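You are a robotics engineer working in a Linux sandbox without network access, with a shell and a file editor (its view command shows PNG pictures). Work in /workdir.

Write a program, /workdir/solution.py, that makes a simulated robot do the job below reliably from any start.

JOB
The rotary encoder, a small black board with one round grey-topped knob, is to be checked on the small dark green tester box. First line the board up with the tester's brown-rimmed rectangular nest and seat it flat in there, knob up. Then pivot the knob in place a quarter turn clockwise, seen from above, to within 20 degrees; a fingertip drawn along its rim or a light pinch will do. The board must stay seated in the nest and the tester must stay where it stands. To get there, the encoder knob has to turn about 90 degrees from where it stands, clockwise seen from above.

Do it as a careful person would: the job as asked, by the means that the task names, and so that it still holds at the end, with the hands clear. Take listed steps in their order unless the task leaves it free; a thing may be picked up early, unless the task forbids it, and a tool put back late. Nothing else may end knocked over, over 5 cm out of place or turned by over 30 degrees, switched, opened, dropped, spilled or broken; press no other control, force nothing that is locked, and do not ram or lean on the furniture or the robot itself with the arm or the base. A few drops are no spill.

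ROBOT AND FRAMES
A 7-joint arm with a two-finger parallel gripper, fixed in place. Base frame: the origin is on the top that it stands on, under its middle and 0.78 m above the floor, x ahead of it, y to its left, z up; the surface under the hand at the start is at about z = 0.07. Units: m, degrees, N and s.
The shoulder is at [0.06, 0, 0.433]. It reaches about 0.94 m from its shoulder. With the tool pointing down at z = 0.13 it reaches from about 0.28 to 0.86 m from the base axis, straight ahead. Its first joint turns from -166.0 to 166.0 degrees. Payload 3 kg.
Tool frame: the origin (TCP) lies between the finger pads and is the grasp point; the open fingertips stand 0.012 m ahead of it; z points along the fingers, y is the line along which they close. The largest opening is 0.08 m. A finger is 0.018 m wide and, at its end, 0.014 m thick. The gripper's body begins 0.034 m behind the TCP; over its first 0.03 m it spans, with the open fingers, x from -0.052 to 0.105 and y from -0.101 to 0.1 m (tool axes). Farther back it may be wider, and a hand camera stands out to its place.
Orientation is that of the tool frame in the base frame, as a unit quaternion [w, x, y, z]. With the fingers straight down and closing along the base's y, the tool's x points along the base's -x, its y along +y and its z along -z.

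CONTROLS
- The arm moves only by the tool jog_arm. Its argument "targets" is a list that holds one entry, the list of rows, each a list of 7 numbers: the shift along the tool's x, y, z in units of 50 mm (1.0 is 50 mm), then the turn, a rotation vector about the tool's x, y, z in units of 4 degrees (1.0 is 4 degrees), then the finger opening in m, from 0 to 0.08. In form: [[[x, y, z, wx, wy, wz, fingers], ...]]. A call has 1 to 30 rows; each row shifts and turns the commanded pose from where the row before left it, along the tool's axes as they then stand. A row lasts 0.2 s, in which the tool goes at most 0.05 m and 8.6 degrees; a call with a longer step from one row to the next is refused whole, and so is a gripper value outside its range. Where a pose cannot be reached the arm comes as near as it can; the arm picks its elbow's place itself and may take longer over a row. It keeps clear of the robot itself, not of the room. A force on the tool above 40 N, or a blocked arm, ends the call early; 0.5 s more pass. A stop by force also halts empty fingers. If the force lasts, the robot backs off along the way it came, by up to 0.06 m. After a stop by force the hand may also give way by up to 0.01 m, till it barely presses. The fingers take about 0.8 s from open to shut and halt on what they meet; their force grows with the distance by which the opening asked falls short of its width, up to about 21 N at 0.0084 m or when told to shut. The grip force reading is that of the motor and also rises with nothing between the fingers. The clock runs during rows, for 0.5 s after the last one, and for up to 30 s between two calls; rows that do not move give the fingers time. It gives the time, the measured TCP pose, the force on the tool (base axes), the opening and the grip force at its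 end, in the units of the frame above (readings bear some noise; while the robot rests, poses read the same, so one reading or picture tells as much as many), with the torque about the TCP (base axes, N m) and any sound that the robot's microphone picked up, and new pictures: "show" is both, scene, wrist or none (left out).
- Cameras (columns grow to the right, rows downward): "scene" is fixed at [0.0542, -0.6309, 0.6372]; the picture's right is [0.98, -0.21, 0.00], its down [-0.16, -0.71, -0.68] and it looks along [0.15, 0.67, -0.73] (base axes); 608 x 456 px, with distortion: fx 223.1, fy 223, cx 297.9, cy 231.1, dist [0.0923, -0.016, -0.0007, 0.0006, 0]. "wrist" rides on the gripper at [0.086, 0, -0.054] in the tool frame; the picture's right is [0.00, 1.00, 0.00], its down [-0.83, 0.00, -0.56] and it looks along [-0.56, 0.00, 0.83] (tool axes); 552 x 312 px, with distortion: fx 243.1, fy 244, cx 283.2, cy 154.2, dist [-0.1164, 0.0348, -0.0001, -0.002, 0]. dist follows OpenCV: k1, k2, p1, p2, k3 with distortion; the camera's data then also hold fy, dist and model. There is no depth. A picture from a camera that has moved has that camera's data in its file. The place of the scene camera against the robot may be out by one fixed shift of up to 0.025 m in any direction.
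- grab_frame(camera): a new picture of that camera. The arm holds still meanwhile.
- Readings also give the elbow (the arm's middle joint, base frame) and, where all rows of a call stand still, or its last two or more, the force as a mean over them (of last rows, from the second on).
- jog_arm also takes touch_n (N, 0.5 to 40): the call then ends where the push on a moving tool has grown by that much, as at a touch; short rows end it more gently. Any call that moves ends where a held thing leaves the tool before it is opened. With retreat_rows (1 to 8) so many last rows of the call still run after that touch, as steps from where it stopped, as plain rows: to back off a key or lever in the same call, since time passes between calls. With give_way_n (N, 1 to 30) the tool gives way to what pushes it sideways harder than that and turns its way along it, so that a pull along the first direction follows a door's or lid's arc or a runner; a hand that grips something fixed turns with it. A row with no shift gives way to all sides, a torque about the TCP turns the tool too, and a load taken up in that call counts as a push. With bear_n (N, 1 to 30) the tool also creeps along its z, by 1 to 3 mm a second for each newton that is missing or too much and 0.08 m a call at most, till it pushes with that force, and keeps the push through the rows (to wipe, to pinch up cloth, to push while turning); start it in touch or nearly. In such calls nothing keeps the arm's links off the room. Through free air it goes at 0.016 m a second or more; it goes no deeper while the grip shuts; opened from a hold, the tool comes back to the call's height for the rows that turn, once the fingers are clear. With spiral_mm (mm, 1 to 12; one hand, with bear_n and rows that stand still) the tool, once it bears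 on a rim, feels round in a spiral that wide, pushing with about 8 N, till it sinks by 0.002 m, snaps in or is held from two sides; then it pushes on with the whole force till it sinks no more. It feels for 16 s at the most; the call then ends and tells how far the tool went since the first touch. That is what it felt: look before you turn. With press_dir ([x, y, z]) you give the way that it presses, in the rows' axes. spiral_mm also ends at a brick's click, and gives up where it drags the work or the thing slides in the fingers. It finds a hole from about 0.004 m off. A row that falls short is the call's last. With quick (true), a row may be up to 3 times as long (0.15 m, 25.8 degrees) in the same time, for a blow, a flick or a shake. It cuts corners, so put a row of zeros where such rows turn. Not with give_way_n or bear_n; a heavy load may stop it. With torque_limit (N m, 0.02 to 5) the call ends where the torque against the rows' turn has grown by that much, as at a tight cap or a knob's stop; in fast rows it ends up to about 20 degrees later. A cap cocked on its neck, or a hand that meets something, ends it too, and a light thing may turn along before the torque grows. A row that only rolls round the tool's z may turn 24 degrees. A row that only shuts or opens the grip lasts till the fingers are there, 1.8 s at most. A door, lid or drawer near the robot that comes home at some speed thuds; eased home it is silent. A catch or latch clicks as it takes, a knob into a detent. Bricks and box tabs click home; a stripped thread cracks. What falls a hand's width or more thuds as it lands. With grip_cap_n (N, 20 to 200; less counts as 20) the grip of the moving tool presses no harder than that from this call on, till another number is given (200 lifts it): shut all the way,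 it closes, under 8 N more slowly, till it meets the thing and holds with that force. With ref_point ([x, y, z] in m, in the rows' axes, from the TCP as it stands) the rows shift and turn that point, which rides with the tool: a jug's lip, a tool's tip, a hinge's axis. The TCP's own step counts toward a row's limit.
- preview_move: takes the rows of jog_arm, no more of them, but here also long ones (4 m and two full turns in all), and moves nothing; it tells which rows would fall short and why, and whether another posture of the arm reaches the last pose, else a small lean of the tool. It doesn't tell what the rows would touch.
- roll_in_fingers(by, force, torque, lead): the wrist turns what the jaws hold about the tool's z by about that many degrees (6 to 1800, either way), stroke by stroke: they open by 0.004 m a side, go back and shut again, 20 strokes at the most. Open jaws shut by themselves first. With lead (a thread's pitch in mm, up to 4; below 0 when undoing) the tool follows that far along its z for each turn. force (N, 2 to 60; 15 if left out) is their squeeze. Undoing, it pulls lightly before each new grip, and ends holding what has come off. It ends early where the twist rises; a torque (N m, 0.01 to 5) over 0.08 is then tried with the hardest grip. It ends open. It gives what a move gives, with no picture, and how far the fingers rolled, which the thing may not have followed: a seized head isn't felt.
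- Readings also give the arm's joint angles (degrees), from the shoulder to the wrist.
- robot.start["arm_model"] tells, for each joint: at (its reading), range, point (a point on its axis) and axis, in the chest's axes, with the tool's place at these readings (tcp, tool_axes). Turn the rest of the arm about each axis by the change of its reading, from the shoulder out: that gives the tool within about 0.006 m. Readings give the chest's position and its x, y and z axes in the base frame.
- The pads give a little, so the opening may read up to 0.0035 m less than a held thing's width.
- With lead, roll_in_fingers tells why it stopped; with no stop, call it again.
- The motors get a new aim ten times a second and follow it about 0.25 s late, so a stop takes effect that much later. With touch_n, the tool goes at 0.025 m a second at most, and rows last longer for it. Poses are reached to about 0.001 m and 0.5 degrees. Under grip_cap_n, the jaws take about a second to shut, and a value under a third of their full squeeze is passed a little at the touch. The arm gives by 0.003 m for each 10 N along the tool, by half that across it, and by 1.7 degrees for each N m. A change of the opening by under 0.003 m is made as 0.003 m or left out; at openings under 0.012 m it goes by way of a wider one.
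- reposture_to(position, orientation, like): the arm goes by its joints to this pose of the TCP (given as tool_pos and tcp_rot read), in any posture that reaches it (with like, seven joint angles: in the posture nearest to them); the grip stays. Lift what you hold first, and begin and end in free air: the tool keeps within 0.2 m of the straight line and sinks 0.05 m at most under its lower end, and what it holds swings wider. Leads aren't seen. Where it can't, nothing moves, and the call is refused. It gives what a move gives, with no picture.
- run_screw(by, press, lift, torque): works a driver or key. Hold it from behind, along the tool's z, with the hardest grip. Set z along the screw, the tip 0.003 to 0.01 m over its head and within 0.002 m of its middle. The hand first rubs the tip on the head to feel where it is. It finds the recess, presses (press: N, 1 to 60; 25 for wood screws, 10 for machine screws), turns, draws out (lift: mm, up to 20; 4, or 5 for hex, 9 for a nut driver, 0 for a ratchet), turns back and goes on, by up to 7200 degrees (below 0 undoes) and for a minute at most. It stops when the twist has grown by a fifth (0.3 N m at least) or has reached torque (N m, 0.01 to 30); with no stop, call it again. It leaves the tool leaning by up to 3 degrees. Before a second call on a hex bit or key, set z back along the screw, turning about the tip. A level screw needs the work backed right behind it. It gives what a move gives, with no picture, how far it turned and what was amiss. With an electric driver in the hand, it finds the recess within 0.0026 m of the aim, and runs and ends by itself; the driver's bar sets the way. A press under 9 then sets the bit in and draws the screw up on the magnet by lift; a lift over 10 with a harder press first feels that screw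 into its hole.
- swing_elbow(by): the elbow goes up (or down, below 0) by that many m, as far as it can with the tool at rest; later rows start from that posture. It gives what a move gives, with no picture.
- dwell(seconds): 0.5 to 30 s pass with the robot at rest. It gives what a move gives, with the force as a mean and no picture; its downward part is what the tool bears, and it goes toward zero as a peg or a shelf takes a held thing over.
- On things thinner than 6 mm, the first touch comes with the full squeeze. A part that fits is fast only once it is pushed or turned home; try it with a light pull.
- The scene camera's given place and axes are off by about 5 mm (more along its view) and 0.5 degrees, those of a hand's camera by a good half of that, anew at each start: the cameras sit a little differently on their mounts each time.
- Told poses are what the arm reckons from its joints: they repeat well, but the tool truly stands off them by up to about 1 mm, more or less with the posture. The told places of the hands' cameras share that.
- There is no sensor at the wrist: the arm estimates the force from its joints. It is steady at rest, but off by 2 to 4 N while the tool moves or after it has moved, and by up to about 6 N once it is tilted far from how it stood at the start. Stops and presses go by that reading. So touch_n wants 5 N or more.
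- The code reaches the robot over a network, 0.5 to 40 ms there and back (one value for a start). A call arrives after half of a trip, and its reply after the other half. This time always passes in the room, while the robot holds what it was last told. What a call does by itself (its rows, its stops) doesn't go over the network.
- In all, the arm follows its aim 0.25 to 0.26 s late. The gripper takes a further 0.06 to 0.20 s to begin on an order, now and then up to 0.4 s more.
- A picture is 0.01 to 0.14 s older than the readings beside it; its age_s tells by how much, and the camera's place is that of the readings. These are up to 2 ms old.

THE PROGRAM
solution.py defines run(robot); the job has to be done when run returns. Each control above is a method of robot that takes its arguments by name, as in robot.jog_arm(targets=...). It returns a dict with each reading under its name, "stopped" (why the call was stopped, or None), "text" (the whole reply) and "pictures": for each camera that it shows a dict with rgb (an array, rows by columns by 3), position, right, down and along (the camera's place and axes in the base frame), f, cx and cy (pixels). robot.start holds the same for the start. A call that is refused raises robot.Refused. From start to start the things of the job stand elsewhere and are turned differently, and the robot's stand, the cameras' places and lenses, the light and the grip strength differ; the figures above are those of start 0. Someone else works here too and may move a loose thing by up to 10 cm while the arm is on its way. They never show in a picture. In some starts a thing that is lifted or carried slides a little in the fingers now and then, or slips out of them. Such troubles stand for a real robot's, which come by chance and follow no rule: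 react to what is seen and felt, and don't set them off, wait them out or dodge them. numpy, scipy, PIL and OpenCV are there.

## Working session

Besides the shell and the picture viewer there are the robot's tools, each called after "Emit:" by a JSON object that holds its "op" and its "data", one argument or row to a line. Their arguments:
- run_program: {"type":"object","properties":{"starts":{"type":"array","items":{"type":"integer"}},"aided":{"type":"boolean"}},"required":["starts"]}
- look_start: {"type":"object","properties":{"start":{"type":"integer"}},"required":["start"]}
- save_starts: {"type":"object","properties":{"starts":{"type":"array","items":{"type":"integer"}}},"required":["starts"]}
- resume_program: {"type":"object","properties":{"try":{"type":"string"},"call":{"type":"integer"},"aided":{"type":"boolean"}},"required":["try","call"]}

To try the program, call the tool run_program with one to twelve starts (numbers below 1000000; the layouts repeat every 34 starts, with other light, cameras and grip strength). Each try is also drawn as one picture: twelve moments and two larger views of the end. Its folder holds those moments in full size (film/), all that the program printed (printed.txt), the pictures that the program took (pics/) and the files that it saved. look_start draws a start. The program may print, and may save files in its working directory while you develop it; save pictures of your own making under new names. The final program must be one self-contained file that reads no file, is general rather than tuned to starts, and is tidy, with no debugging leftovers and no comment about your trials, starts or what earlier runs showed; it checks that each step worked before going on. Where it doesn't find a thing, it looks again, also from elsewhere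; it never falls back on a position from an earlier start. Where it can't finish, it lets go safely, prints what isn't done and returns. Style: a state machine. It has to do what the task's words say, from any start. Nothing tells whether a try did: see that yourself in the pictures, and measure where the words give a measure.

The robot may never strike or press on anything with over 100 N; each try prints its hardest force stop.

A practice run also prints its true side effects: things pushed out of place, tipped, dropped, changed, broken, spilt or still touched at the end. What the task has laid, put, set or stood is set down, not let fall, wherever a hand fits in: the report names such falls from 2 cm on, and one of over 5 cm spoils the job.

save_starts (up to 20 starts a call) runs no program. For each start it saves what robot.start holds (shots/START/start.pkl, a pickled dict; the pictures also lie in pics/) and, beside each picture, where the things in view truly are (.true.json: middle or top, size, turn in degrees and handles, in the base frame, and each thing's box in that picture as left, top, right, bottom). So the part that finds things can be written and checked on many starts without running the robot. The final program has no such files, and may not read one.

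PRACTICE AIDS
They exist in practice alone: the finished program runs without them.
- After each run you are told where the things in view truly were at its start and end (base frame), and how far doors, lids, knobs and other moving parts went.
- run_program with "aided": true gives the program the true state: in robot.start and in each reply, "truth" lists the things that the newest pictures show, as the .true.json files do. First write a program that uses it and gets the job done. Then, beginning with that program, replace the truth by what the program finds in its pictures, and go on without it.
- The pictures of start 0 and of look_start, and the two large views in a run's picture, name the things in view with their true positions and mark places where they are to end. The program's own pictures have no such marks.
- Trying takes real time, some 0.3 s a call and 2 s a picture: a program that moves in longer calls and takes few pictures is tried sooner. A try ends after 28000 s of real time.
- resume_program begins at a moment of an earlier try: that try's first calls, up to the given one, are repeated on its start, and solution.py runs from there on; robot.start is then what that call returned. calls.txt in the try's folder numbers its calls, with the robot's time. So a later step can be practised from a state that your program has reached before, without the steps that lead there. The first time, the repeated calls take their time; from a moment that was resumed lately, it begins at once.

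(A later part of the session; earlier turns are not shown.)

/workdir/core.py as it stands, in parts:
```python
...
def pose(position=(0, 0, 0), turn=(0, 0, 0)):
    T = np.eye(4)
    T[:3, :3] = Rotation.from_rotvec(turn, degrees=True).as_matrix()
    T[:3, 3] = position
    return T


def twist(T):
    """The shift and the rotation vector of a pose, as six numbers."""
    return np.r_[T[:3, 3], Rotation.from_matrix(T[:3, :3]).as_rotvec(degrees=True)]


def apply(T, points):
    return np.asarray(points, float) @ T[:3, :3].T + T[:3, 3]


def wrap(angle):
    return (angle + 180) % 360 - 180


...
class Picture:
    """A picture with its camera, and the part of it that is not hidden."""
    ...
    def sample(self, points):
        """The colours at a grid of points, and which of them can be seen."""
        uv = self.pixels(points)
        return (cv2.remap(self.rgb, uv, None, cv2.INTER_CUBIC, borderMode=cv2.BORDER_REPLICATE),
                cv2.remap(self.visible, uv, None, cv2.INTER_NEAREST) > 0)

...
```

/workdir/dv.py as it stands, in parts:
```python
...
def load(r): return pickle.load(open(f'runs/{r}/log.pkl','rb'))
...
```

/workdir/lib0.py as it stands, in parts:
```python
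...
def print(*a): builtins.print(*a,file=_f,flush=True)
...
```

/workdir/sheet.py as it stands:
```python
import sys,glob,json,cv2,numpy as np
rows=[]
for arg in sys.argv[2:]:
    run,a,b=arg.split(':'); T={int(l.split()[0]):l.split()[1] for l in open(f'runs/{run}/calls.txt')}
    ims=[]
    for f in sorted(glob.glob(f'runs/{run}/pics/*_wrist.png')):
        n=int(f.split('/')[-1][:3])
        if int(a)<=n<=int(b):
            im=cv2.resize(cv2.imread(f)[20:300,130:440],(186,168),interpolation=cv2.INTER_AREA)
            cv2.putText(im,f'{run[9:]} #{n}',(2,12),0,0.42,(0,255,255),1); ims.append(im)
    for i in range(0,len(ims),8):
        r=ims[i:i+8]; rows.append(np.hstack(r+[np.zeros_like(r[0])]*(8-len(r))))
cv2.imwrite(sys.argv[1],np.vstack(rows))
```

View /workdir/sheet26b.png

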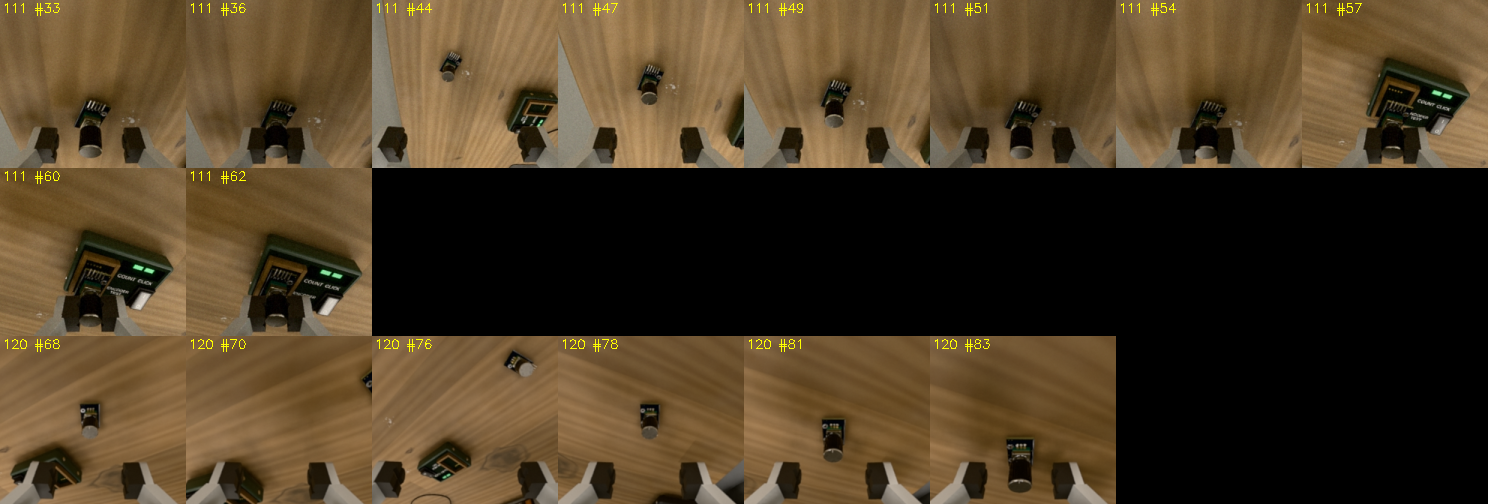

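Emit:
{"op": "run_program", "data": {
  "starts": [137,140,143,146,149,152,155,158,161,164,167,168]
}}

```text
start 137: the program ran to its end; ended at 89 s after 55 calls; force stops 0; side effects: none; picture: runs/027_start137/film.png
truly, at the start (base frame, m): rotary encoder middle [0.232, -0.49, 0.077], turned -11.0 degrees; encoder nest top [0.345, -0.529, 0.09], turned -45.0 degrees; encoder knob middle [0.231, -0.493, 0.093], turned to 0.0 degrees (shut 0.0, open 360.0); encoder tester middle [0.361, -0.544, 0.083], turned -45.0 degrees; encoder tester switch middle [0.373, -0.572, 0.094], turned to 12.0 degrees (shut -12.0, open 12.0); tare button middle [0.242, -0.271, 0.089], slid to -0.0 (shut 0.0, open 0.002)
truly, at the end (base frame, m): rotary encoder middle [0.346, -0.528, 0.097], turned -45.0 degrees; encoder nest top [0.345, -0.529, 0.09], turned -45.0 degrees; encoder knob middle [0.344, -0.53, 0.113], turned to 89.1 degrees (shut 0.0, open 360.0); encoder tester switch middle [0.373, -0.572, 0.094], turned to 12.0 degrees (shut -12.0, open 12.0); encoder tester middle [0.361, -0.544, 0.083], turned -45.0 degrees; probe lead middle [0.543, -0.554, 0.077]; probe lead middle [0.612, -0.527, 0.08]; meter dial middle [0.629, -0.431, 0.11], turned to -60.0 degrees (shut -60.0, open 60.0); reflow hot plate middle [0.54, -0.302, 0.104], turned -45.0 degrees; multimeter middle [0.634, -0.427, 0.093], turned -45.0 degrees; test probe middle [0.707, -0.615, 0.077], turned -45.0 degrees; test probe middle [0.743, -0.58, 0.077], turned -45.0 degrees; power resistor middle [0.758, -0.529, 0.077], turned -45.0 degrees
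truly, parts that move: encoder knob turns from 0 (shut) to 360 (open) degrees: 0 at the start, 0 to 89.1 on the way, 89.1 at the end; encoder tester switch turns from -12 (shut) to 12 (open) degrees: 12 at the start, 12 to 12 on the way, 12 at the end; tare button slides from 0 (shut) to 2 (open) mm: -0 at the start, -0 to -0 on the way, -0 at the end; hot plate switch turns from -12 (shut) to 12 (open) degrees: -12 at the start, -12 to -12 on the way, -12 at the end; meter dial turns from -60 (shut) to 60 (open) degrees: -60 at the start, -60 to -60 on the way, -60 at the end; grey fan switch turns from -12 (shut) to 12 (open) degrees: -12 at the start, -12 to -12 on the way, -12 at the end
The board is seated and the knob is turned by 88 degrees clockwise.

start 140: the program ran to its end; ended at 98 s after 59 calls; force stops 0; side effects: none; picture: runs/027_start140/film.png
truly, at the start (base frame, m): rotary encoder middle [0.288, -0.625, 0.077], turned -9.0 degrees; encoder nest top [0.425, -0.59, 0.09], turned -45.0 degrees; encoder knob middle [0.287, -0.628, 0.093], turned to 0.0 degrees (shut 0.0, open 360.0); parts scale middle [0.331, -0.284, 0.08], turned -45.0 degrees; tare button middle [0.322, -0.333, 0.089], slid to -0.0 (shut 0.0, open 0.002); hot plate switch middle [0.526, -0.326, 0.097], turned to -12.0 degrees (shut -12.0, open 12.0); display module middle [0.648, -0.077, 0.293], turned -46.0 degrees; capacitor middle [0.542, 0.009, 0.437], turned -44.0 degrees; controller board middle [0.598, -0.017, 0.297], turned -52.0 degrees; controller board middle [0.561, 0.013, 0.297], turned -49.0 degrees; small prototyping board middle [0.69, -0.11, 0.423], turned -37.0 degrees; chargers drawer middle [0.595, 0.011, 0.37], slid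 to 0.0 (shut 0.0, open 0.115); positioning drawer middle [0.685, -0.079, 0.37], slid to 0.0 (shut 0.0, open 0.115); controllers drawer middle [0.595, 0.011, 0.304], slid to 0.0 (shut 0.0, open 0.115); displays drawer middle [0.685, -0.079, 0.304], slid to 0.0 (shut 0.0, open 0.115); grey fan rotor middle [0.642, -0.114, 0.17], turned to -0.0 degrees (shut 0.0, open 360.0)
truly, at the end (base frame, m): rotary encoder middle [0.426, -0.59, 0.097], turned -46.0 degrees; encoder nest top [0.425, -0.59, 0.09], turned -45.0 degrees; encoder knob middle [0.424, -0.592, 0.113], turned to 89.3 degrees (shut 0.0, open 360.0); encoder tester switch middle [0.453, -0.633, 0.094], turned to 12.0 degrees (shut -12.0, open 12.0); encoder tester middle [0.441, -0.606, 0.083], turned -45.0 degrees; probe lead middle [0.614, -0.554, 0.077]; probe lead middle [0.682, -0.527, 0.08]; hot plate switch middle [0.526, -0.326, 0.097], turned to -12.0 degrees (shut -12.0, open 12.0); meter dial middle [0.7, -0.431, 0.11], turned to -60.0 degrees (shut -60.0, open 60.0); multimeter middle [0.704, -0.427, 0.093], turned -45.0 degrees; parts scale middle [0.331, -0.284, 0.08], turned -45.0 degrees; test probe middle [0.778, -0.615, 0.077], turned -45.0 degrees; reflow hot plate middle [0.611, -0.302, 0.104], turned -45.0 degrees; test probe middle [0.813, -0.579, 0.077], turned -45.0 degrees; power resistor middle [0.829, -0.529, 0.077], turned -45.0 degrees
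truly, parts that move: encoder knob turns from 0 (shut) to 360 (open) degrees: 0 at the start, -0.6 to 89.3 on the way, 89.3 at the end; tare button slides from 0 (shut) to 2 (open) mm: -0 at the start, -0 to -0 on the way, -0 at the end; hot plate switch turns from -12 (shut) to 12 (open) degrees: -12 at the start, -12 to -12 on the way, -12 at the end; chargers drawer slides from 0 (shut) to 115 (open) mm: 0 at the start, 0 to 0 on the way, 0 at the end; positioning drawer slides from 0 (shut) to 115 (open) mm: 0 at the start, 0 to 0 on the way, 0 at the end; controllers drawer slides from 0 (shut) to 115 (open) mm: 0 at the start, 0 to 0 on the way, 0 at the end; displays drawer slides from 0 (shut) to 115 (open) mm: 0 at the start, 0 to 0 on the way, 0 at the end; grey fan rotor turns from 0 (shut) to 360 (open) degrees: -0 at the start, -0 to -0 on the way, -0 at the end
The board is seated and the knob is turned by 90 degrees clockwise.

start 143: the program ran to its end; ended at 92 s after 55 calls; force stops 0; side effects: none; picture: runs/027_start143/film.png
truly, at the start (base frame, m): rotary encoder middle [0.196, -0.623, 0.077], turned -106.0 degrees; encoder nest top [0.336, -0.52, 0.09], turned -45.0 degrees; encoder knob middle [0.193, -0.622, 0.093], turned to 0.0 degrees (shut 0.0, open 360.0)
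truly, at the end (base frame, m): rotary encoder middle [0.337, -0.519, 0.097], turned -46.0 degrees; encoder nest top [0.336, -0.52, 0.09], turned -45.0 degrees; encoder knob middle [0.334, -0.521, 0.113], turned to 90.9 degrees (shut 0.0, open 360.0); encoder tester switch middle [0.364, -0.562, 0.094], turned to 12.0 degrees (shut -12.0, open 12.0); encoder tester middle [0.352, -0.535, 0.083], turned -45.0 degrees; probe lead middle [0.543, -0.554, 0.077]; probe lead middle [0.612, -0.527, 0.08]; tare button middle [0.233, -0.262, 0.089], slid to -0.0 (shut 0.0, open 0.002); meter dial middle [0.629, -0.431, 0.11], turned to -60.0 degrees (shut -60.0, open 60.0); reflow hot plate middle [0.54, -0.302, 0.104], turned -45.0 degrees; multimeter middle [0.634, -0.427, 0.093], turned -45.0 degrees; parts scale middle [0.242, -0.213, 0.08], turned -45.0 degrees; test probe middle [0.707, -0.615, 0.077], turned -45.0 degrees; test probe middle [0.743, -0.58, 0.077], turned -45.0 degrees
truly, parts that move: encoder knob turns from 0 (shut) to 360 (open) degrees: 0 at the start, -1.5 to 90.9 on the way, 90.9 at the end; encoder tester switch turns from -12 (shut) to 12 (open) degrees: 12 at the start, 12 to 12 on the way, 12 at the end; hot plate switch turns from -12 (shut) to 12 (open) degrees: -12 at the start, -12 to -12 on the way, -12 at the end; tare button slides from 0 (shut) to 2 (open) mm: -0 at the start, -0 to -0 on the way, -0 at the end; meter dial turns from -60 (shut) to 60 (open) degrees: -60 at the start, -60 to -60 on the way, -60 at the end; grey fan switch turns from -12 (shut) to 12 (open) degrees: -12 at the start, -12 to -12 on the way, -12 at the end
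The board is seated and the knob is turned by 89 degrees clockwise.

start 146: the program ran to its end; ended at 83 s after 49 calls; force stops 0; side effects: none; picture: runs/027_start146/film.png
truly, at the start (base frame, m): rotary encoder middle [0.111, -0.627, 0.077], turned -36.0 degrees; encoder nest top [0.357, -0.659, 0.09], turned -45.0 degrees; encoder knob middle [0.109, -0.629, 0.093], turned to 0.0 degrees (shut 0.0, open 360.0); tare button middle [0.253, -0.402, 0.089], slid to -0.0 (shut 0.0, open 0.002); parts scale middle [0.262, -0.353, 0.08], turned -45.0 degrees
truly, at the end (base frame, m): rotary encoder middle [0.356, -0.657, 0.097], turned -45.0 degrees; encoder nest top [0.356, -0.659, 0.09], turned -45.0 degrees; encoder knob middle [0.354, -0.66, 0.113], turned to 91.2 degrees (shut 0.0, open 360.0); encoder tester switch middle [0.384, -0.701, 0.094], turned to 12.0 degrees (shut -12.0, open 12.0); encoder tester middle [0.372, -0.674, 0.083], turned -45.0 degrees; probe lead middle [0.543, -0.625, 0.077]; probe lead middle [0.612, -0.597, 0.08]; multimeter middle [0.634, -0.498, 0.093], turned -45.0 degrees; test probe middle [0.707, -0.686, 0.077], turned -45.0 degrees; reflow hot plate middle [0.54, -0.372, 0.104], turned -45.0 degrees; test probe middle [0.743, -0.65, 0.077], turned -45.0 degrees; power resistor middle [0.758, -0.599, 0.077], turned -45.0 degrees
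truly, parts that move: encoder knob turns from 0 (shut) to 360 (open) degrees: 0 at the start, -0.6 to 91.2 on the way, 91.2 at the end; tare button slides from 0 (shut) to 2 (open) mm: -0 at the start, -0 to -0 on the way, -0 at the end; encoder tester switch turns from -12 (shut) to 12 (open) degrees: 12 at the start, 12 to 12 on the way, 12 at the end; meter dial turns from -60 (shut) to 60 (open) degrees: -60 at the start, -60 to -60 on the way, -60 at the end
The board is seated and the knob is turned by 90 degrees clockwise.

start 149: the program ran to its end; ended at 82 s after 61 calls; force stops 0; side effects: none; picture: runs/027_start149/film.png
truly, at the start (base frame, m): rotary encoder middle [0.285, -0.573, 0.077], turned -67.0 degrees; encoder nest top [0.352, -0.593, 0.09], turned -45.0 degrees; encoder knob middle [0.282, -0.574, 0.093], turned to 0.0 degrees (shut 0.0, open 360.0); tare button middle [0.248, -0.336, 0.089], slid to -0.0 (shut 0.0, open 0.002); hot plate switch middle [0.456, -0.326, 0.097], turned to -12.0 degrees (shut -12.0, open 12.0); encoder tester middle [0.367, -0.609, 0.083], turned -45.0 degrees; parts scale middle [0.258, -0.287, 0.08], turned -45.0 degrees; encoder tester switch middle [0.38, -0.636, 0.094], turned to 12.0 degrees (shut -12.0, open 12.0); reflow hot plate middle [0.54, -0.302, 0.104], turned -45.0 degrees; probe lead middle [0.543, -0.554, 0.077]; meter dial middle [0.629, -0.431, 0.11], turned to -60.0 degrees (shut -60.0, open 60.0); probe lead middle [0.612, -0.527, 0.08]; multimeter middle [0.634, -0.427, 0.093], turned -45.0 degrees
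truly, at the end (base frame, m): rotary encoder middle [0.352, -0.592, 0.097], turned -46.0 degrees; encoder nest top [0.352, -0.593, 0.09], turned -45.0 degrees; encoder knob middle [0.349, -0.595, 0.113], turned to 90.6 degrees (shut 0.0, open 360.0); encoder tester switch middle [0.379, -0.636, 0.094], turned to 12.0 degrees (shut -12.0, open 12.0); encoder tester middle [0.367, -0.609, 0.083], turned -45.0 degrees; probe lead middle [0.543, -0.554, 0.077]; probe lead middle [0.612, -0.527, 0.08]; hot plate switch middle [0.456, -0.326, 0.097], turned to -12.0 degrees (shut -12.0, open 12.0); tare button middle [0.248, -0.336, 0.089], slid to -0.0 (shut 0.0, open 0.002); meter dial middle [0.629, -0.431, 0.11], turned to -60.0 degrees (shut -60.0, open 60.0); multimeter middle [0.634, -0.427, 0.093], turned -45.0 degrees; test probe middle [0.707, -0.615, 0.077], turned -45.0 degrees; parts scale middle [0.258, -0.287, 0.08], turned -45.0 degrees; reflow hot plate middle [0.54, -0.302, 0.104], turned -45.0 degrees; test probe middle [0.743, -0.58, 0.077], turned -45.0 degrees; power resistor middle [0.758, -0.529, 0.077], turned -45.0 degrees
truly, parts that move: encoder knob turns from 0 (shut) to 360 (open) degrees: 0 at the start, -2.7 to 90.6 on the way, 90.6 at the end; tare button slides from 0 (shut) to 2 (open) mm: -0 at the start, -0 to -0 on the way, -0 at the end; hot plate switch turns from -12 (shut) to 12 (open) degrees: -12 at the start, -12 to -12 on the way, -12 at the end; encoder tester switch turns from -12 (shut) to 12 (open) degrees: 12 at the start, 12 to 12 on the way, 12 at the end; meter dial turns from -60 (shut) to 60 (open) degrees: -60 at the start, -60 to -60 on the way, -60 at the end
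The board is seated and the knob is turned by 89 degrees clockwise.

start 152: the program ran to its end; ended at 77 s after 53 calls; force stops 0; side effects: none; picture: runs/027_start152/film.png
truly, at the start (base frame, m): rotary encoder middle [0.305, -0.527, 0.077], turned -92.0 degrees; encoder nest top [0.395, -0.549, 0.09], turned -45.0 degrees; encoder knob middle [0.302, -0.527, 0.093], turned to 0.0 degrees (shut 0.0, open 360.0)
truly, at the end (base frame, m): rotary encoder middle [0.397, -0.549, 0.097], turned -45.0 degrees; encoder nest top [0.396, -0.55, 0.09], turned -45.0 degrees; encoder knob middle [0.395, -0.551, 0.113], turned to 88.9 degrees (shut 0.0, open 360.0); encoder tester switch middle [0.424, -0.592, 0.094], turned to 12.0 degrees (shut -12.0, open 12.0); encoder tester middle [0.411, -0.565, 0.083], turned -45.0 degrees; probe lead middle [0.579, -0.519, 0.077]; probe lead middle [0.647, -0.491, 0.08]; hot plate switch middle [0.491, -0.291, 0.097], turned to -12.0 degrees (shut -12.0, open 12.0); meter dial middle [0.665, -0.396, 0.11], turned to -60.0 degrees (shut -60.0, open 60.0); multimeter middle [0.669, -0.391, 0.093], turned -45.0 degrees; test probe middle [0.743, -0.58, 0.077], turned -45.0 degrees; reflow hot plate middle [0.575, -0.266, 0.104], turned -45.0 degrees; parts scale middle [0.301, -0.243, 0.08], turned -45.0 degrees; test probe middle [0.778, -0.544, 0.077], turned -45.0 degrees; power resistor middle [0.794, -0.493, 0.077], turned -45.0 degrees
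truly, parts that move: encoder knob turns from 0 (shut) to 360 (open) degrees: 0 at the start, 0 to 88.9 on the way, 88.9 at the end; encoder tester switch turns from -12 (shut) to 12 (open) degrees: 12 at the start, 12 to 12 on the way, 12 at the end; hot plate switch turns from -12 (shut) to 12 (open) degrees: -12 at the start, -12 to -12 on the way, -12 at the end; meter dial turns from -60 (shut) to 60 (open) degrees: -60 at the start, -60 to -60 on the way, -60 at the end; tare button slides from 0 (shut) to 2 (open) mm: -0 at the start, -0 to -0 on the way, -0 at the end
The board is seated and the knob is turned by 91 degrees clockwise.

start 155: the program ran to its end; ended at 78 s after 51 calls; force stops 0; side effects: none; picture: runs/027_start155/film.png
truly, at the start (base frame, m): rotary encoder middle [0.189, -0.478, 0.077], turned -94.0 degrees; encoder nest top [0.342, -0.603, 0.09], turned -45.0 degrees; encoder knob middle [0.185, -0.478, 0.093], turned to 0.0 degrees (shut 0.0, open 360.0); tare button middle [0.238, -0.346, 0.089], slid to -0.0 (shut 0.0, open 0.002); parts scale middle [0.248, -0.297, 0.08], turned -45.0 degrees; encoder tester middle [0.357, -0.619, 0.083], turned -45.0 degrees; encoder tester switch middle [0.37, -0.646, 0.094], turned to 12.0 degrees (shut -12.0, open 12.0)
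truly, at the end (base frame, m): rotary encoder middle [0.342, -0.602, 0.097], turned -45.0 degrees; encoder nest top [0.342, -0.603, 0.09], turned -45.0 degrees; encoder knob middle [0.34, -0.605, 0.113], turned to 90.2 degrees (shut 0.0, open 360.0); encoder tester switch middle [0.37, -0.646, 0.094], turned to 12.0 degrees (shut -12.0, open 12.0); encoder tester middle [0.357, -0.619, 0.083], turned -45.0 degrees; probe lead middle [0.543, -0.554, 0.077]; probe lead middle [0.612, -0.527, 0.08]; parts scale middle [0.248, -0.297, 0.08], turned -45.0 degrees; multimeter middle [0.634, -0.427, 0.093], turned -45.0 degrees; test probe middle [0.707, -0.615, 0.077], turned -45.0 degrees; test probe middle [0.743, -0.58, 0.077], turned -45.0 degrees
truly, parts that move: encoder knob turns from 0 (shut) to 360 (open) degrees: 0 at the start, 0 to 90.2 on the way, 90.2 at the end; tare button slides from 0 (shut) to 2 (open) mm: -0 at the start, -0 to -0 on the way, -0 at the end; encoder tester switch turns from -12 (shut) to 12 (open) degrees: 12 at the start, 12 to 12 on the way, 12 at the end; hot plate switch turns from -12 (shut) to 12 (open) degrees: -12 at the start, -12 to -12 on the way, -12 at the end; meter dial turns from -60 (shut) to 60 (open) degrees: -60 at the start, -60 to -60 on the way, -60 at the end
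The board is seated and the knob is turned by 91 degrees clockwise.

start 158: the program ran to its end; ended at 94 s after 54 calls; force stops 0; side effects: none; picture: runs/027_start158/film.png
truly, at the start (base frame, m): rotary encoder middle [0.22, -0.49, 0.077], turned 60.0 degrees; encoder nest top [0.362, -0.475, 0.09], turned -45.0 degrees; encoder knob middle [0.222, -0.492, 0.093], turned to 0.0 degrees (shut 0.0, open 360.0)
truly, at the end (base frame, m): rotary encoder middle [0.362, -0.473, 0.097], turned -45.0 degrees; encoder nest top [0.362, -0.475, 0.09], turned -45.0 degrees; encoder knob middle [0.359, -0.476, 0.113], turned to 89.5 degrees (shut 0.0, open 360.0); encoder tester switch middle [0.39, -0.517, 0.094], turned to 12.0 degrees (shut -12.0, open 12.0); encoder tester middle [0.377, -0.49, 0.083], turned -45.0 degrees; hot plate switch middle [0.491, -0.291, 0.097], turned to -12.0 degrees (shut -12.0, open 12.0); probe lead middle [0.579, -0.519, 0.077]; probe lead middle [0.647, -0.491, 0.08]; reflow hot plate middle [0.575, -0.266, 0.104], turned -45.0 degrees; meter dial middle [0.665, -0.396, 0.11], turned to -60.0 degrees (shut -60.0, open 60.0); multimeter middle [0.669, -0.391, 0.093], turned -45.0 degrees; parts scale middle [0.268, -0.169, 0.08], turned -45.0 degrees; test probe middle [0.743, -0.58, 0.077], turned -45.0 degrees; test probe middle [0.778, -0.544, 0.077], turned -45.0 degrees
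truly, parts that move: encoder knob turns from 0 (shut) to 360 (open) degrees: 0 at the start, 0 to 89.6 on the way, 89.5 at the end; encoder tester switch turns from -12 (shut) to 12 (open) degrees: 12 at the start, 12 to 12 on the way, 12 at the end; hot plate switch turns from -12 (shut) to 12 (open) degrees: -12 at the start, -12 to -12 on the way, -12 at the end; meter dial turns from -60 (shut) to 60 (open) degrees: -60 at the start, -60 to -60 on the way, -60 at the end; grey fan switch turns from -12 (shut) to 12 (open) degrees: -12 at the start, -12 to -12 on the way, -12 at the end
The board is seated and the knob is turned by 89 degrees clockwise.

start 161: the program ran to its end; ended at 125 s after 90 calls; force stops 0; side effects: none; picture: runs/027_start161/film.png
truly, at the start (base frame, m): rotary encoder middle [0.244, -0.489, 0.077], turned -28.0 degrees; encoder nest top [0.337, -0.537, 0.09], turned -45.0 degrees; encoder knob middle [0.243, -0.491, 0.093], turned to 0.0 degrees (shut 0.0, open 360.0); tare button middle [0.233, -0.28, 0.089], slid to -0.0 (shut 0.0, open 0.002); parts scale middle [0.243, -0.231, 0.08], turned -45.0 degrees; hot plate switch middle [0.456, -0.256, 0.097], turned to -12.0 degrees (shut -12.0, open 12.0); encoder tester middle [0.352, -0.553, 0.083], turned -45.0 degrees; encoder tester switch middle [0.364, -0.58, 0.094], turned to 12.0 degrees (shut -12.0, open 12.0)
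truly, at the end (base frame, m): rotary encoder middle [0.336, -0.538, 0.097], turned -46.0 degrees; encoder nest top [0.337, -0.537, 0.09], turned -45.0 degrees; encoder knob middle [0.334, -0.54, 0.113], turned to 88.0 degrees (shut 0.0, open 360.0); encoder tester switch middle [0.364, -0.58, 0.094], turned to 12.0 degrees (shut -12.0, open 12.0); encoder tester middle [0.352, -0.553, 0.083], turned -45.0 degrees; probe lead middle [0.543, -0.484, 0.077]; probe lead middle [0.611, -0.456, 0.08]; meter dial middle [0.629, -0.361, 0.11], turned to -60.0 degrees (shut -60.0, open 60.0); parts scale middle [0.243, -0.231, 0.08], turned -45.0 degrees; multimeter middle [0.634, -0.356, 0.093], turned -45.0 degrees; test probe middle [0.707, -0.544, 0.077], turned -45.0 degrees; reflow hot plate middle [0.54, -0.231, 0.104], turned -45.0 degrees; test probe middle [0.742, -0.509, 0.077], turned -45.0 degrees
truly, parts that move: encoder knob turns from 0 (shut) to 360 (open) degrees: 0 at the start, -1.1 to 88 on the way, 88 at the end; tare button slides from 0 (shut) to 2 (open) mm: -0 at the start, -0 to -0 on the way, -0 at the end; hot plate switch turns from -12 (shut) to 12 (open) degrees: -12 at the start, -12 to -12 on the way, -12 at the end; encoder tester switch turns from -12 (shut) to 12 (open) degrees: 12 at the start, 12 to 12 on the way, 12 at the end; meter dial turns from -60 (shut) to 60 (open) degrees: -60 at the start, -60 to -60 on the way, -60 at the end; grey fan switch turns from -12 (shut) to 12 (open) degrees: -12 at the start, -12 to -12 on the way, -12 at the end
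The board is seated and the knob is turned by 90 degrees clockwise.

start 164: the program ran to its end; ended at 78 s after 49 calls; force stops 0; side effects: none; picture: runs/027_start164/film.png
truly, at the start (base frame, m): rotary encoder middle [0.312, -0.639, 0.077], turned -154.0 degrees; encoder nest top [0.349, -0.532, 0.09], turned -45.0 degrees; encoder knob middle [0.311, -0.636, 0.093], turned to 0.0 degrees (shut 0.0, open 360.0); tare button middle [0.245, -0.275, 0.089], slid to -0.0 (shut 0.0, open 0.002); hot plate switch middle [0.456, -0.326, 0.097], turned to -12.0 degrees (shut -12.0, open 12.0); charger board middle [0.522, -0.027, 0.358], turned -50.0 degrees; parts scale middle [0.255, -0.226, 0.08], turned -45.0 degrees; small prototyping board middle [0.619, -0.11, 0.423], turned -37.0 degrees; display module middle [0.616, -0.115, 0.293], turned -42.0 degrees; blank boards drawer middle [0.614, -0.079, 0.435], slid to -0.0 (shut 0.0, open 0.115); positioning drawer middle [0.614, -0.079, 0.37], slid to 0.0 (shut 0.0, open 0.115); controller board middle [0.527, -0.017, 0.297], turned -52.0 degrees; reflow hot plate middle [0.54, -0.302, 0.104], turned -45.0 degrees; chargers drawer middle [0.524, 0.011, 0.37], slid to 0.0 (shut 0.0, open 0.115); controller board middle [0.49, 0.012, 0.297], turned -49.0 degrees; displays drawer middle [0.614, -0.079, 0.304], slid to 0.0 (shut 0.0, open 0.115)
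truly, at the end (base frame, m): rotary encoder middle [0.35, -0.532, 0.097], turned -45.0 degrees; encoder nest top [0.349, -0.532, 0.09], turned -45.0 degrees; encoder knob middle [0.347, -0.534, 0.113], turned to 91.4 degrees (shut 0.0, open 360.0); encoder tester switch middle [0.377, -0.575, 0.094], turned to 12.0 degrees (shut -12.0, open 12.0); encoder tester middle [0.364, -0.548, 0.083], turned -45.0 degrees; probe lead middle [0.543, -0.554, 0.077]; probe lead middle [0.611, -0.527, 0.08]; meter dial middle [0.629, -0.431, 0.11], turned to -60.0 degrees (shut -60.0, open 60.0); reflow hot plate middle [0.54, -0.302, 0.104], turned -45.0 degrees; multimeter middle [0.634, -0.427, 0.093], turned -45.0 degrees; parts scale middle [0.255, -0.226, 0.08], turned -45.0 degrees; test probe middle [0.707, -0.615, 0.077], turned -45.0 degrees; test probe middle [0.742, -0.58, 0.077], turned -45.0 degrees; power resistor middle [0.758, -0.529, 0.077], turned -45.0 degrees
truly, parts that move: encoder knob turns from 0 (shut) to 360 (open) degrees: 0 at the start, 0 to 91.4 on the way, 91.4 at the end; tare button slides from 0 (shut) to 2 (open) mm: -0 at the start, -0 to -0 on the way, -0 at the end; hot plate switch turns from -12 (shut) to 12 (open) degrees: -12 at the start, -12 to -12 on the way, -12 at the end; blank boards drawer slides from 0 (shut) to 115 (open) mm: -0 at the start, -0 to -0 on the way, -0 at the end; positioning drawer slides from 0 (shut) to 115 (open) mm: 0 at the start, 0 to 0 on the way, 0 at the end; chargers drawer slides from 0 (shut) to 115 (open) mm: 0 at the start, 0 to 0 on the way, 0 at the end; displays drawer slides from 0 (shut) to 115 (open) mm: 0 at the start, 0 to 0 on the way, 0 at the end; controllers drawer slides from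 0 (shut) to 115 (open) mm: 0 at the start, 0 to 0 on the way, 0 at the end
The board is seated and the knob is turned by 90 degrees clockwise.

start 167: the program ran to its end; ended at 82 s after 52 calls; force stops 0; side effects: none; picture: runs/027_start167/film.png
truly, at the start (base frame, m): rotary encoder middle [0.208, -0.536, 0.077], turned 1.0 degrees; encoder nest top [0.418, -0.602, 0.09], turned -45.0 degrees; encoder knob middle [0.208, -0.539, 0.093], turned to 0.0 degrees (shut 0.0, open 360.0)
truly, at the end (base frame, m): rotary encoder middle [0.419, -0.601, 0.097], turned -46.0 degrees; encoder nest top [0.418, -0.602, 0.09], turned -45.0 degrees; encoder knob middle [0.416, -0.603, 0.113], turned to 87.2 degrees (shut 0.0, open 360.0); encoder tester switch middle [0.446, -0.644, 0.094], turned to 12.0 degrees (shut -12.0, open 12.0); encoder tester middle [0.434, -0.617, 0.083], turned -45.0 degrees; probe lead middle [0.543, -0.554, 0.077]; probe lead middle [0.612, -0.527, 0.08]; meter dial middle [0.629, -0.431, 0.11], turned to -60.0 degrees (shut -60.0, open 60.0); test probe middle [0.707, -0.615, 0.077], turned -45.0 degrees; multimeter middle [0.634, -0.427, 0.093], turned -45.0 degrees; test probe middle [0.743, -0.58, 0.077], turned -45.0 degrees; parts scale middle [0.324, -0.295, 0.08], turned -45.0 degrees; power resistor middle [0.758, -0.529, 0.077], turned -45.0 degrees; cartridge fuse middle [0.82, -0.594, 0.075], turned -45.0 degrees
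truly, parts that move: encoder knob turns from 0 (shut) to 360 (open) degrees: 0 at the start, -1.2 to 87.2 on the way, 87.2 at the end; tare button slides from 0 (shut) to 2 (open) mm: -0 at the start, -0 to -0 on the way, -0 at the end; encoder tester switch turns from -12 (shut) to 12 (open) degrees: 12 at the start, 12 to 12 on the way, 12 at the end; hot plate switch turns from -12 (shut) to 12 (open) degrees: -12 at the start, -12 to -12 on the way, -12 at the end; meter dial turns from -60 (shut) to 60 (open) degrees: -60 at the start, -60 to -60 on the way, -60 at the end
The board is seated and the knob is turned by 87 degrees clockwise.

start 168: the program ran to its end; ended at 108 s after 70 calls; force stops 0; side effects: none; picture: runs/027_start168/film.png
truly, at the start (base frame, m): rotary encoder middle [0.284, -0.665, 0.077], turned 93.0 degrees; encoder nest top [0.35, -0.595, 0.09], turned -45.0 degrees; encoder knob middle [0.287, -0.665, 0.093], turned to 0.0 degrees (shut 0.0, open 360.0); tare button middle [0.246, -0.338, 0.089], slid to -0.0 (shut 0.0, open 0.002); parts scale middle [0.255, -0.289, 0.08], turned -45.0 degrees; encoder tester middle [0.365, -0.611, 0.083], turned -45.0 degrees; encoder tester switch middle [0.377, -0.638, 0.094], turned to 12.0 degrees (shut -12.0, open 12.0); hot plate switch middle [0.456, -0.326, 0.097], turned to -12.0 degrees (shut -12.0, open 12.0)
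truly, at the end (base frame, m): rotary encoder middle [0.35, -0.595, 0.097], turned -46.0 degrees; encoder nest top [0.35, -0.595, 0.09], turned -45.0 degrees; encoder knob middle [0.347, -0.597, 0.113], turned to 90.4 degrees (shut 0.0, open 360.0); encoder tester switch middle [0.377, -0.638, 0.094], turned to 12.0 degrees (shut -12.0, open 12.0); encoder tester middle [0.365, -0.611, 0.083], turned -45.0 degrees; probe lead middle [0.543, -0.554, 0.077]; probe lead middle [0.612, -0.527, 0.08]; tare button middle [0.246, -0.338, 0.089], slid to -0.0 (shut 0.0, open 0.002); hot plate switch middle [0.456, -0.326, 0.097], turned to -12.0 degrees (shut -12.0, open 12.0); multimeter middle [0.634, -0.427, 0.093], turned -45.0 degrees; parts scale middle [0.255, -0.289, 0.08], turned -45.0 degrees; test probe middle [0.707, -0.615, 0.077], turned -45.0 degrees; reflow hot plate middle [0.54, -0.302, 0.104], turned -45.0 degrees; test probe middle [0.743, -0.58, 0.077], turned -45.0 degrees; power resistor middle [0.758, -0.529, 0.077], turned -45.0 degrees
truly, parts that move: encoder knob turns from 0 (shut) to 360 (open) degrees: 0 at the start, 0 to 90.4 on the way, 90.4 at the end; tare button slides from 0 (shut) to 2 (open) mm: -0 at the start, -0 to -0 on the way, -0 at the end; encoder tester switch turns from -12 (shut) to 12 (open) degrees: 12 at the start, 12 to 12 on the way, 12 at the end; hot plate switch turns from -12 (shut) to 12 (open) degrees: -12 at the start, -12 to -12 on the way, -12 at the end; meter dial turns from -60 (shut) to 60 (open) degrees: -60 at the start, -60 to -60 on the way, -60 at the end
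The board is seated and the knob is turned by 91 degrees clockwise.
```

```bash
cd /workdir && python sheet.py sheet27.png 027_start161:24:120 027_start168:24:100 027_start149:20:70 027_start140:24:62 && python -c "
import cv2;im=cv2.imread('sheet27.png');print(im.shape);cv2.imwrite('sheet27.png',cv2.resize(im,None,fx=0.85,fy=0.85,interpolation=cv2.INTER_AREA))"
```

```text
(1680, 1488, 3)
```

View /workdir/sheet27.png

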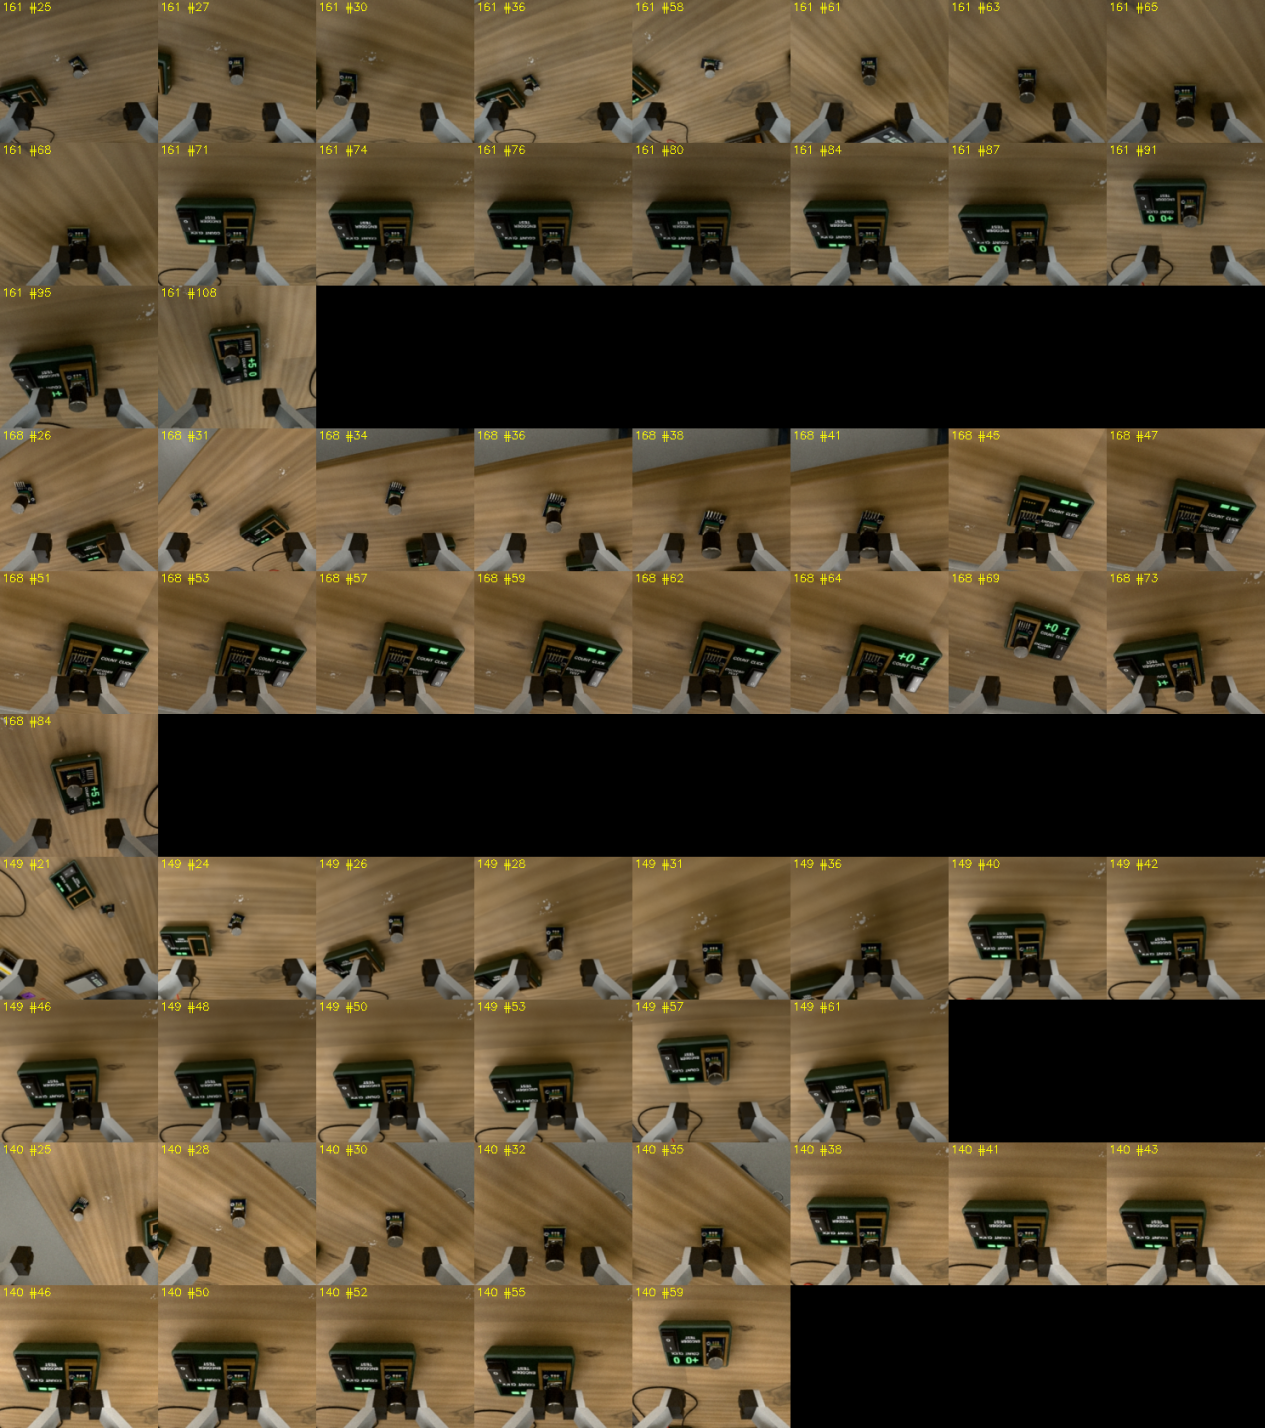

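```bash
cd /workdir && cat > disp.py <<'E'
import sys,glob,cv2,numpy as np
ims=[]
for d in sys.argv[2:]:
    fs=sorted(glob.glob(d+'/pics/*_wrist.png'))
    im=cv2.resize(cv2.imread(fs[-1])[55:235,190:370],(180,180),interpolation=cv2.INTER_AREA)
    cv2.putText(im,d.split('start')[1],(2,12),0,0.45,(0,255,255),1); ims.append(im)
rows=[np.hstack(ims[i:i+8]+[np.zeros_like(ims[0])]*(8-len(ims[i:i+8]))) for i in range(0,len(ims),8)]
cv2.imwrite(sys.argv[1],np.vstack(rows))
E
python disp.py disp.png runs/026_start* runs/027_start*
```

```text
(no output)
```

View /workdir/disp.png

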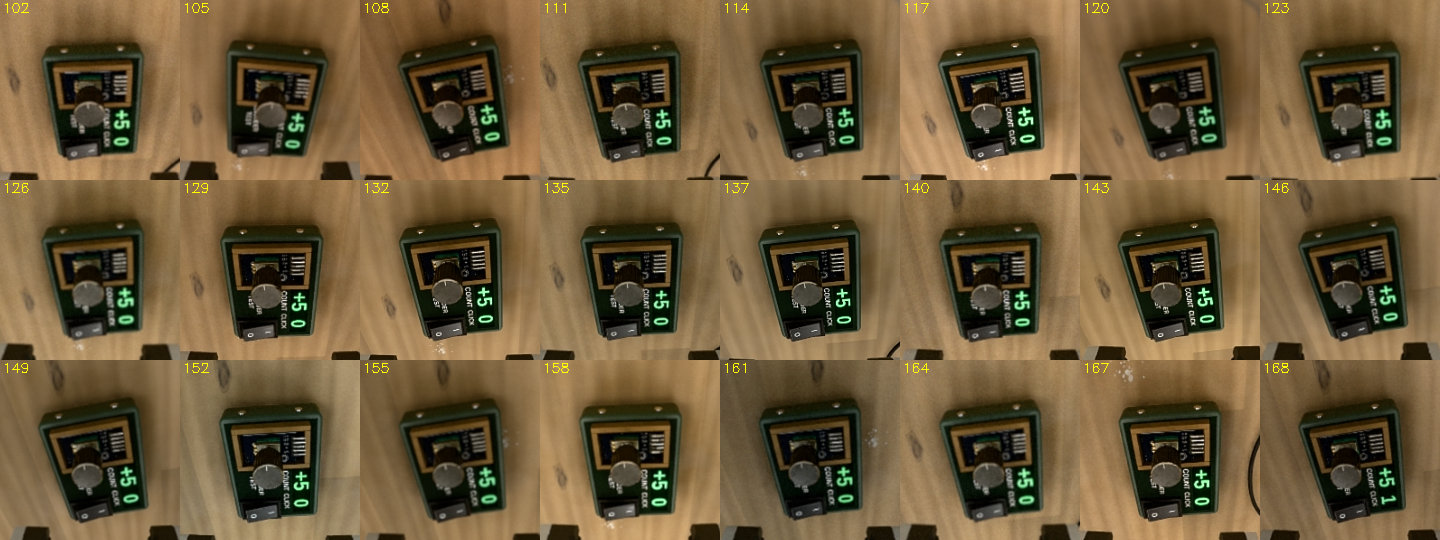

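```bash
cd /workdir && python - <<'E'
import glob,pickle,numpy as np,importlib.util
sp=importlib.util.spec_from_file_location('c','core.py'); c=importlib.util.module_from_spec(sp); sp.loader.exec_module(c)
inv=np.linalg.inv
for d in sorted(glob.glob('runs/01[789]_start*')+glob.glob('runs/02[0125]_start*')):
    L=pickle.load(open(d+'/log.pkl','rb')); out=[]
    for i,e in enumerate(L):
        if e['state']=='lower' and e['call']=='jog_arm' and e['kw'].get('touch_n'):
            zh=(inv(e['nest'])@e['tool']@e['held'])[2,3]; zm=(inv(e['nest'])@e['encoder'])[2,3]
            r=e['reply']; dz=L[i-1]['reply']['tool_pos'][2]*1000-r['tool_pos'][2]*1000
            out.append('held-meas %+.1f end %+.1f F %.1f %s%s'%(zh-zm,zh-dz,r['wrist_force'][2],r.get('heard') or '',' STOP' if r['stopped'] else ''))
    print(d[5:],' | '.join(out))
E
python disp.py disp2.png runs/01[789]_start* runs/02[0125]_start* && python -c "
import cv2;im=cv2.imread('disp2.png');cv2.imwrite('disp2.png',cv2.resize(im,None,fx=0.75,fy=0.75,interpolation=cv2.INTER_AREA))"
```

```text
Traceback (most recent call last):
  File "<stdin>", line 9, in <module>
KeyError: 'tool_pos'
```

View /workdir/disp2.png

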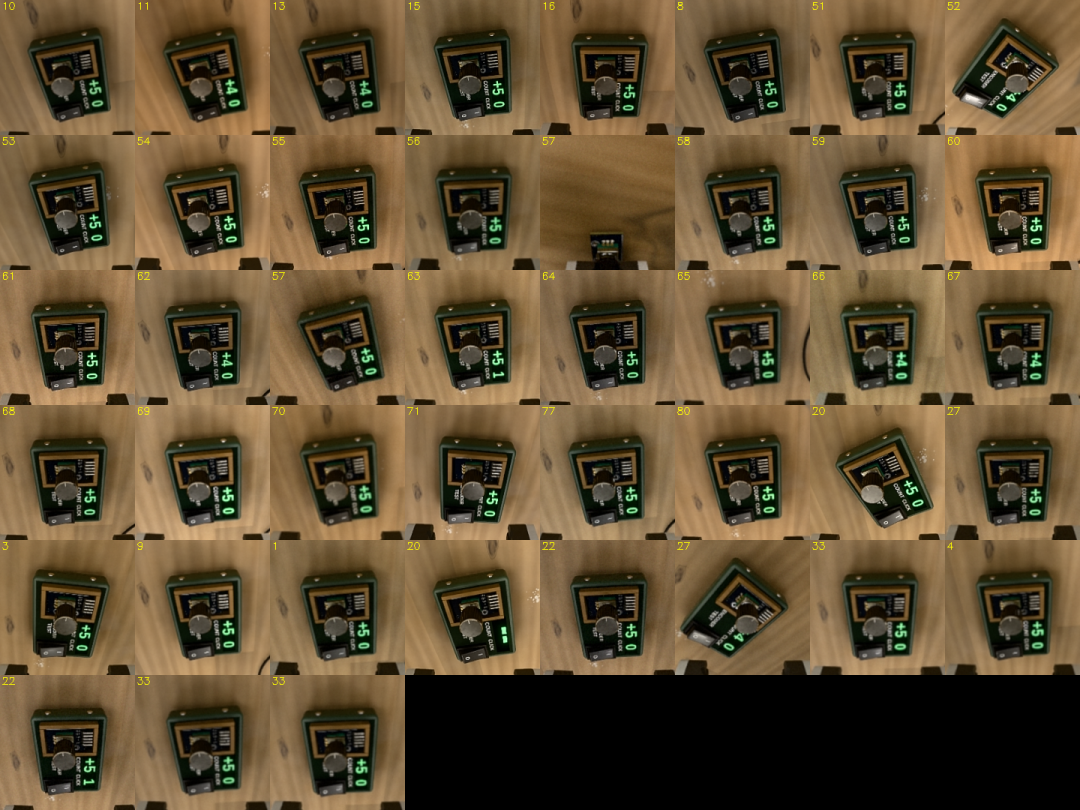

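```bash
cd /workdir && cat > live.py <<'E'
import glob,pickle,numpy as np,importlib.util,sys,math
sp=importlib.util.spec_from_file_location('c','core.py'); c=importlib.util.module_from_spec(sp); sp.loader.exec_module(c)
inv=np.linalg.inv
rows=[]
for d in sorted(glob.glob('runs/00[89]_start*')+glob.glob('runs/01*_start*')+glob.glob('runs/02[0125]_start*')):
    try: L=pickle.load(open(d+'/log.pkl','rb'))
    except Exception: continue
    for i,e in enumerate(L[:-1]):
        if e['call']=='grab_frame' and e['state']=='inspect' and e['kw']['camera']=='wrist':
            t={x['name']:x for x in e['reply'].get('truth') or []}
            n=L[i+1]
            if 'rotary encoder' not in t or 'encoder nest' not in t or n['nest'] is None: continue
            en,ne=t['rotary encoder'],t['encoder nest']; a=math.radians(ne['yaw'])
            dd=(np.array(en['centre'])-ne['top'])*1000; off=[dd[0]*math.cos(a)+dd[1]*math.sin(a),-dd[0]*math.sin(a)+dd[1]*math.cos(a),dd[2]]
            pic=c.Picture(e['reply']['pictures']['wrist'],e['corr'])
            x,y=np.meshgrid(np.arange(14,60,.5),np.arange(8,27,.5)); rgb,valid=pic.sample(c.apply(n['nest'],np.stack([x,y,0*x],-1)))
            m=c.twist(inv(n['nest'])@n['encoder']@c.pose(c.BOARD_MIDDLE))
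            rows.append(dict(run=d[5:],i=i,true=off,yaw=c.wrap(en['yaw']-ne['yaw']),tilt=en['tilt'],meas=m,rgb=rgb.clip(0,255).astype(np.uint8),valid=valid))
pickle.dump(rows,open('live.pkl','wb')); print(len(rows))
E
OMP_NUM_THREADS=1 python live.py && python - <<'E'
import pickle,numpy as np,cv2
R=pickle.load(open('/workdir/live.pkl','rb'))
R.sort(key=lambda r:r['meas'][1])
ims=[]
for r in R:
    im=np.vstack([r['rgb'][::-1,:,::-1],np.zeros((12,92,3),np.uint8)]).copy()
    cv2.putText(im,'%.1f %.1f|%.1f'%(r['meas'][0],r['meas'][1],r['true'][1]),(0,47),0,0.33,(0,255,255),1); ims.append(im)
n=15
rows=[np.hstack(ims[i:i+n]+[np.zeros_like(ims[0])]*(n-len(ims[i:i+n]))) for i in range(0,len(ims),n)]
cv2.imwrite('/workdir/live.png',np.vstack(rows))
T=np.array([r['true'] for r in R]); M=np.array([r['meas'] for r in R]); ok=np.abs(T-M[:,:3]-[0,0,7]).max(1)<3
print(ok.sum(),'true-meas',(T-M[:,:3])[ok].mean(0).round(2),(T-M[:,:3])[ok].std(0).round(2))
E
```

```text
168
168 true-meas [ 0.19 -0.25  6.94] [0.47 0.51 0.33]
```

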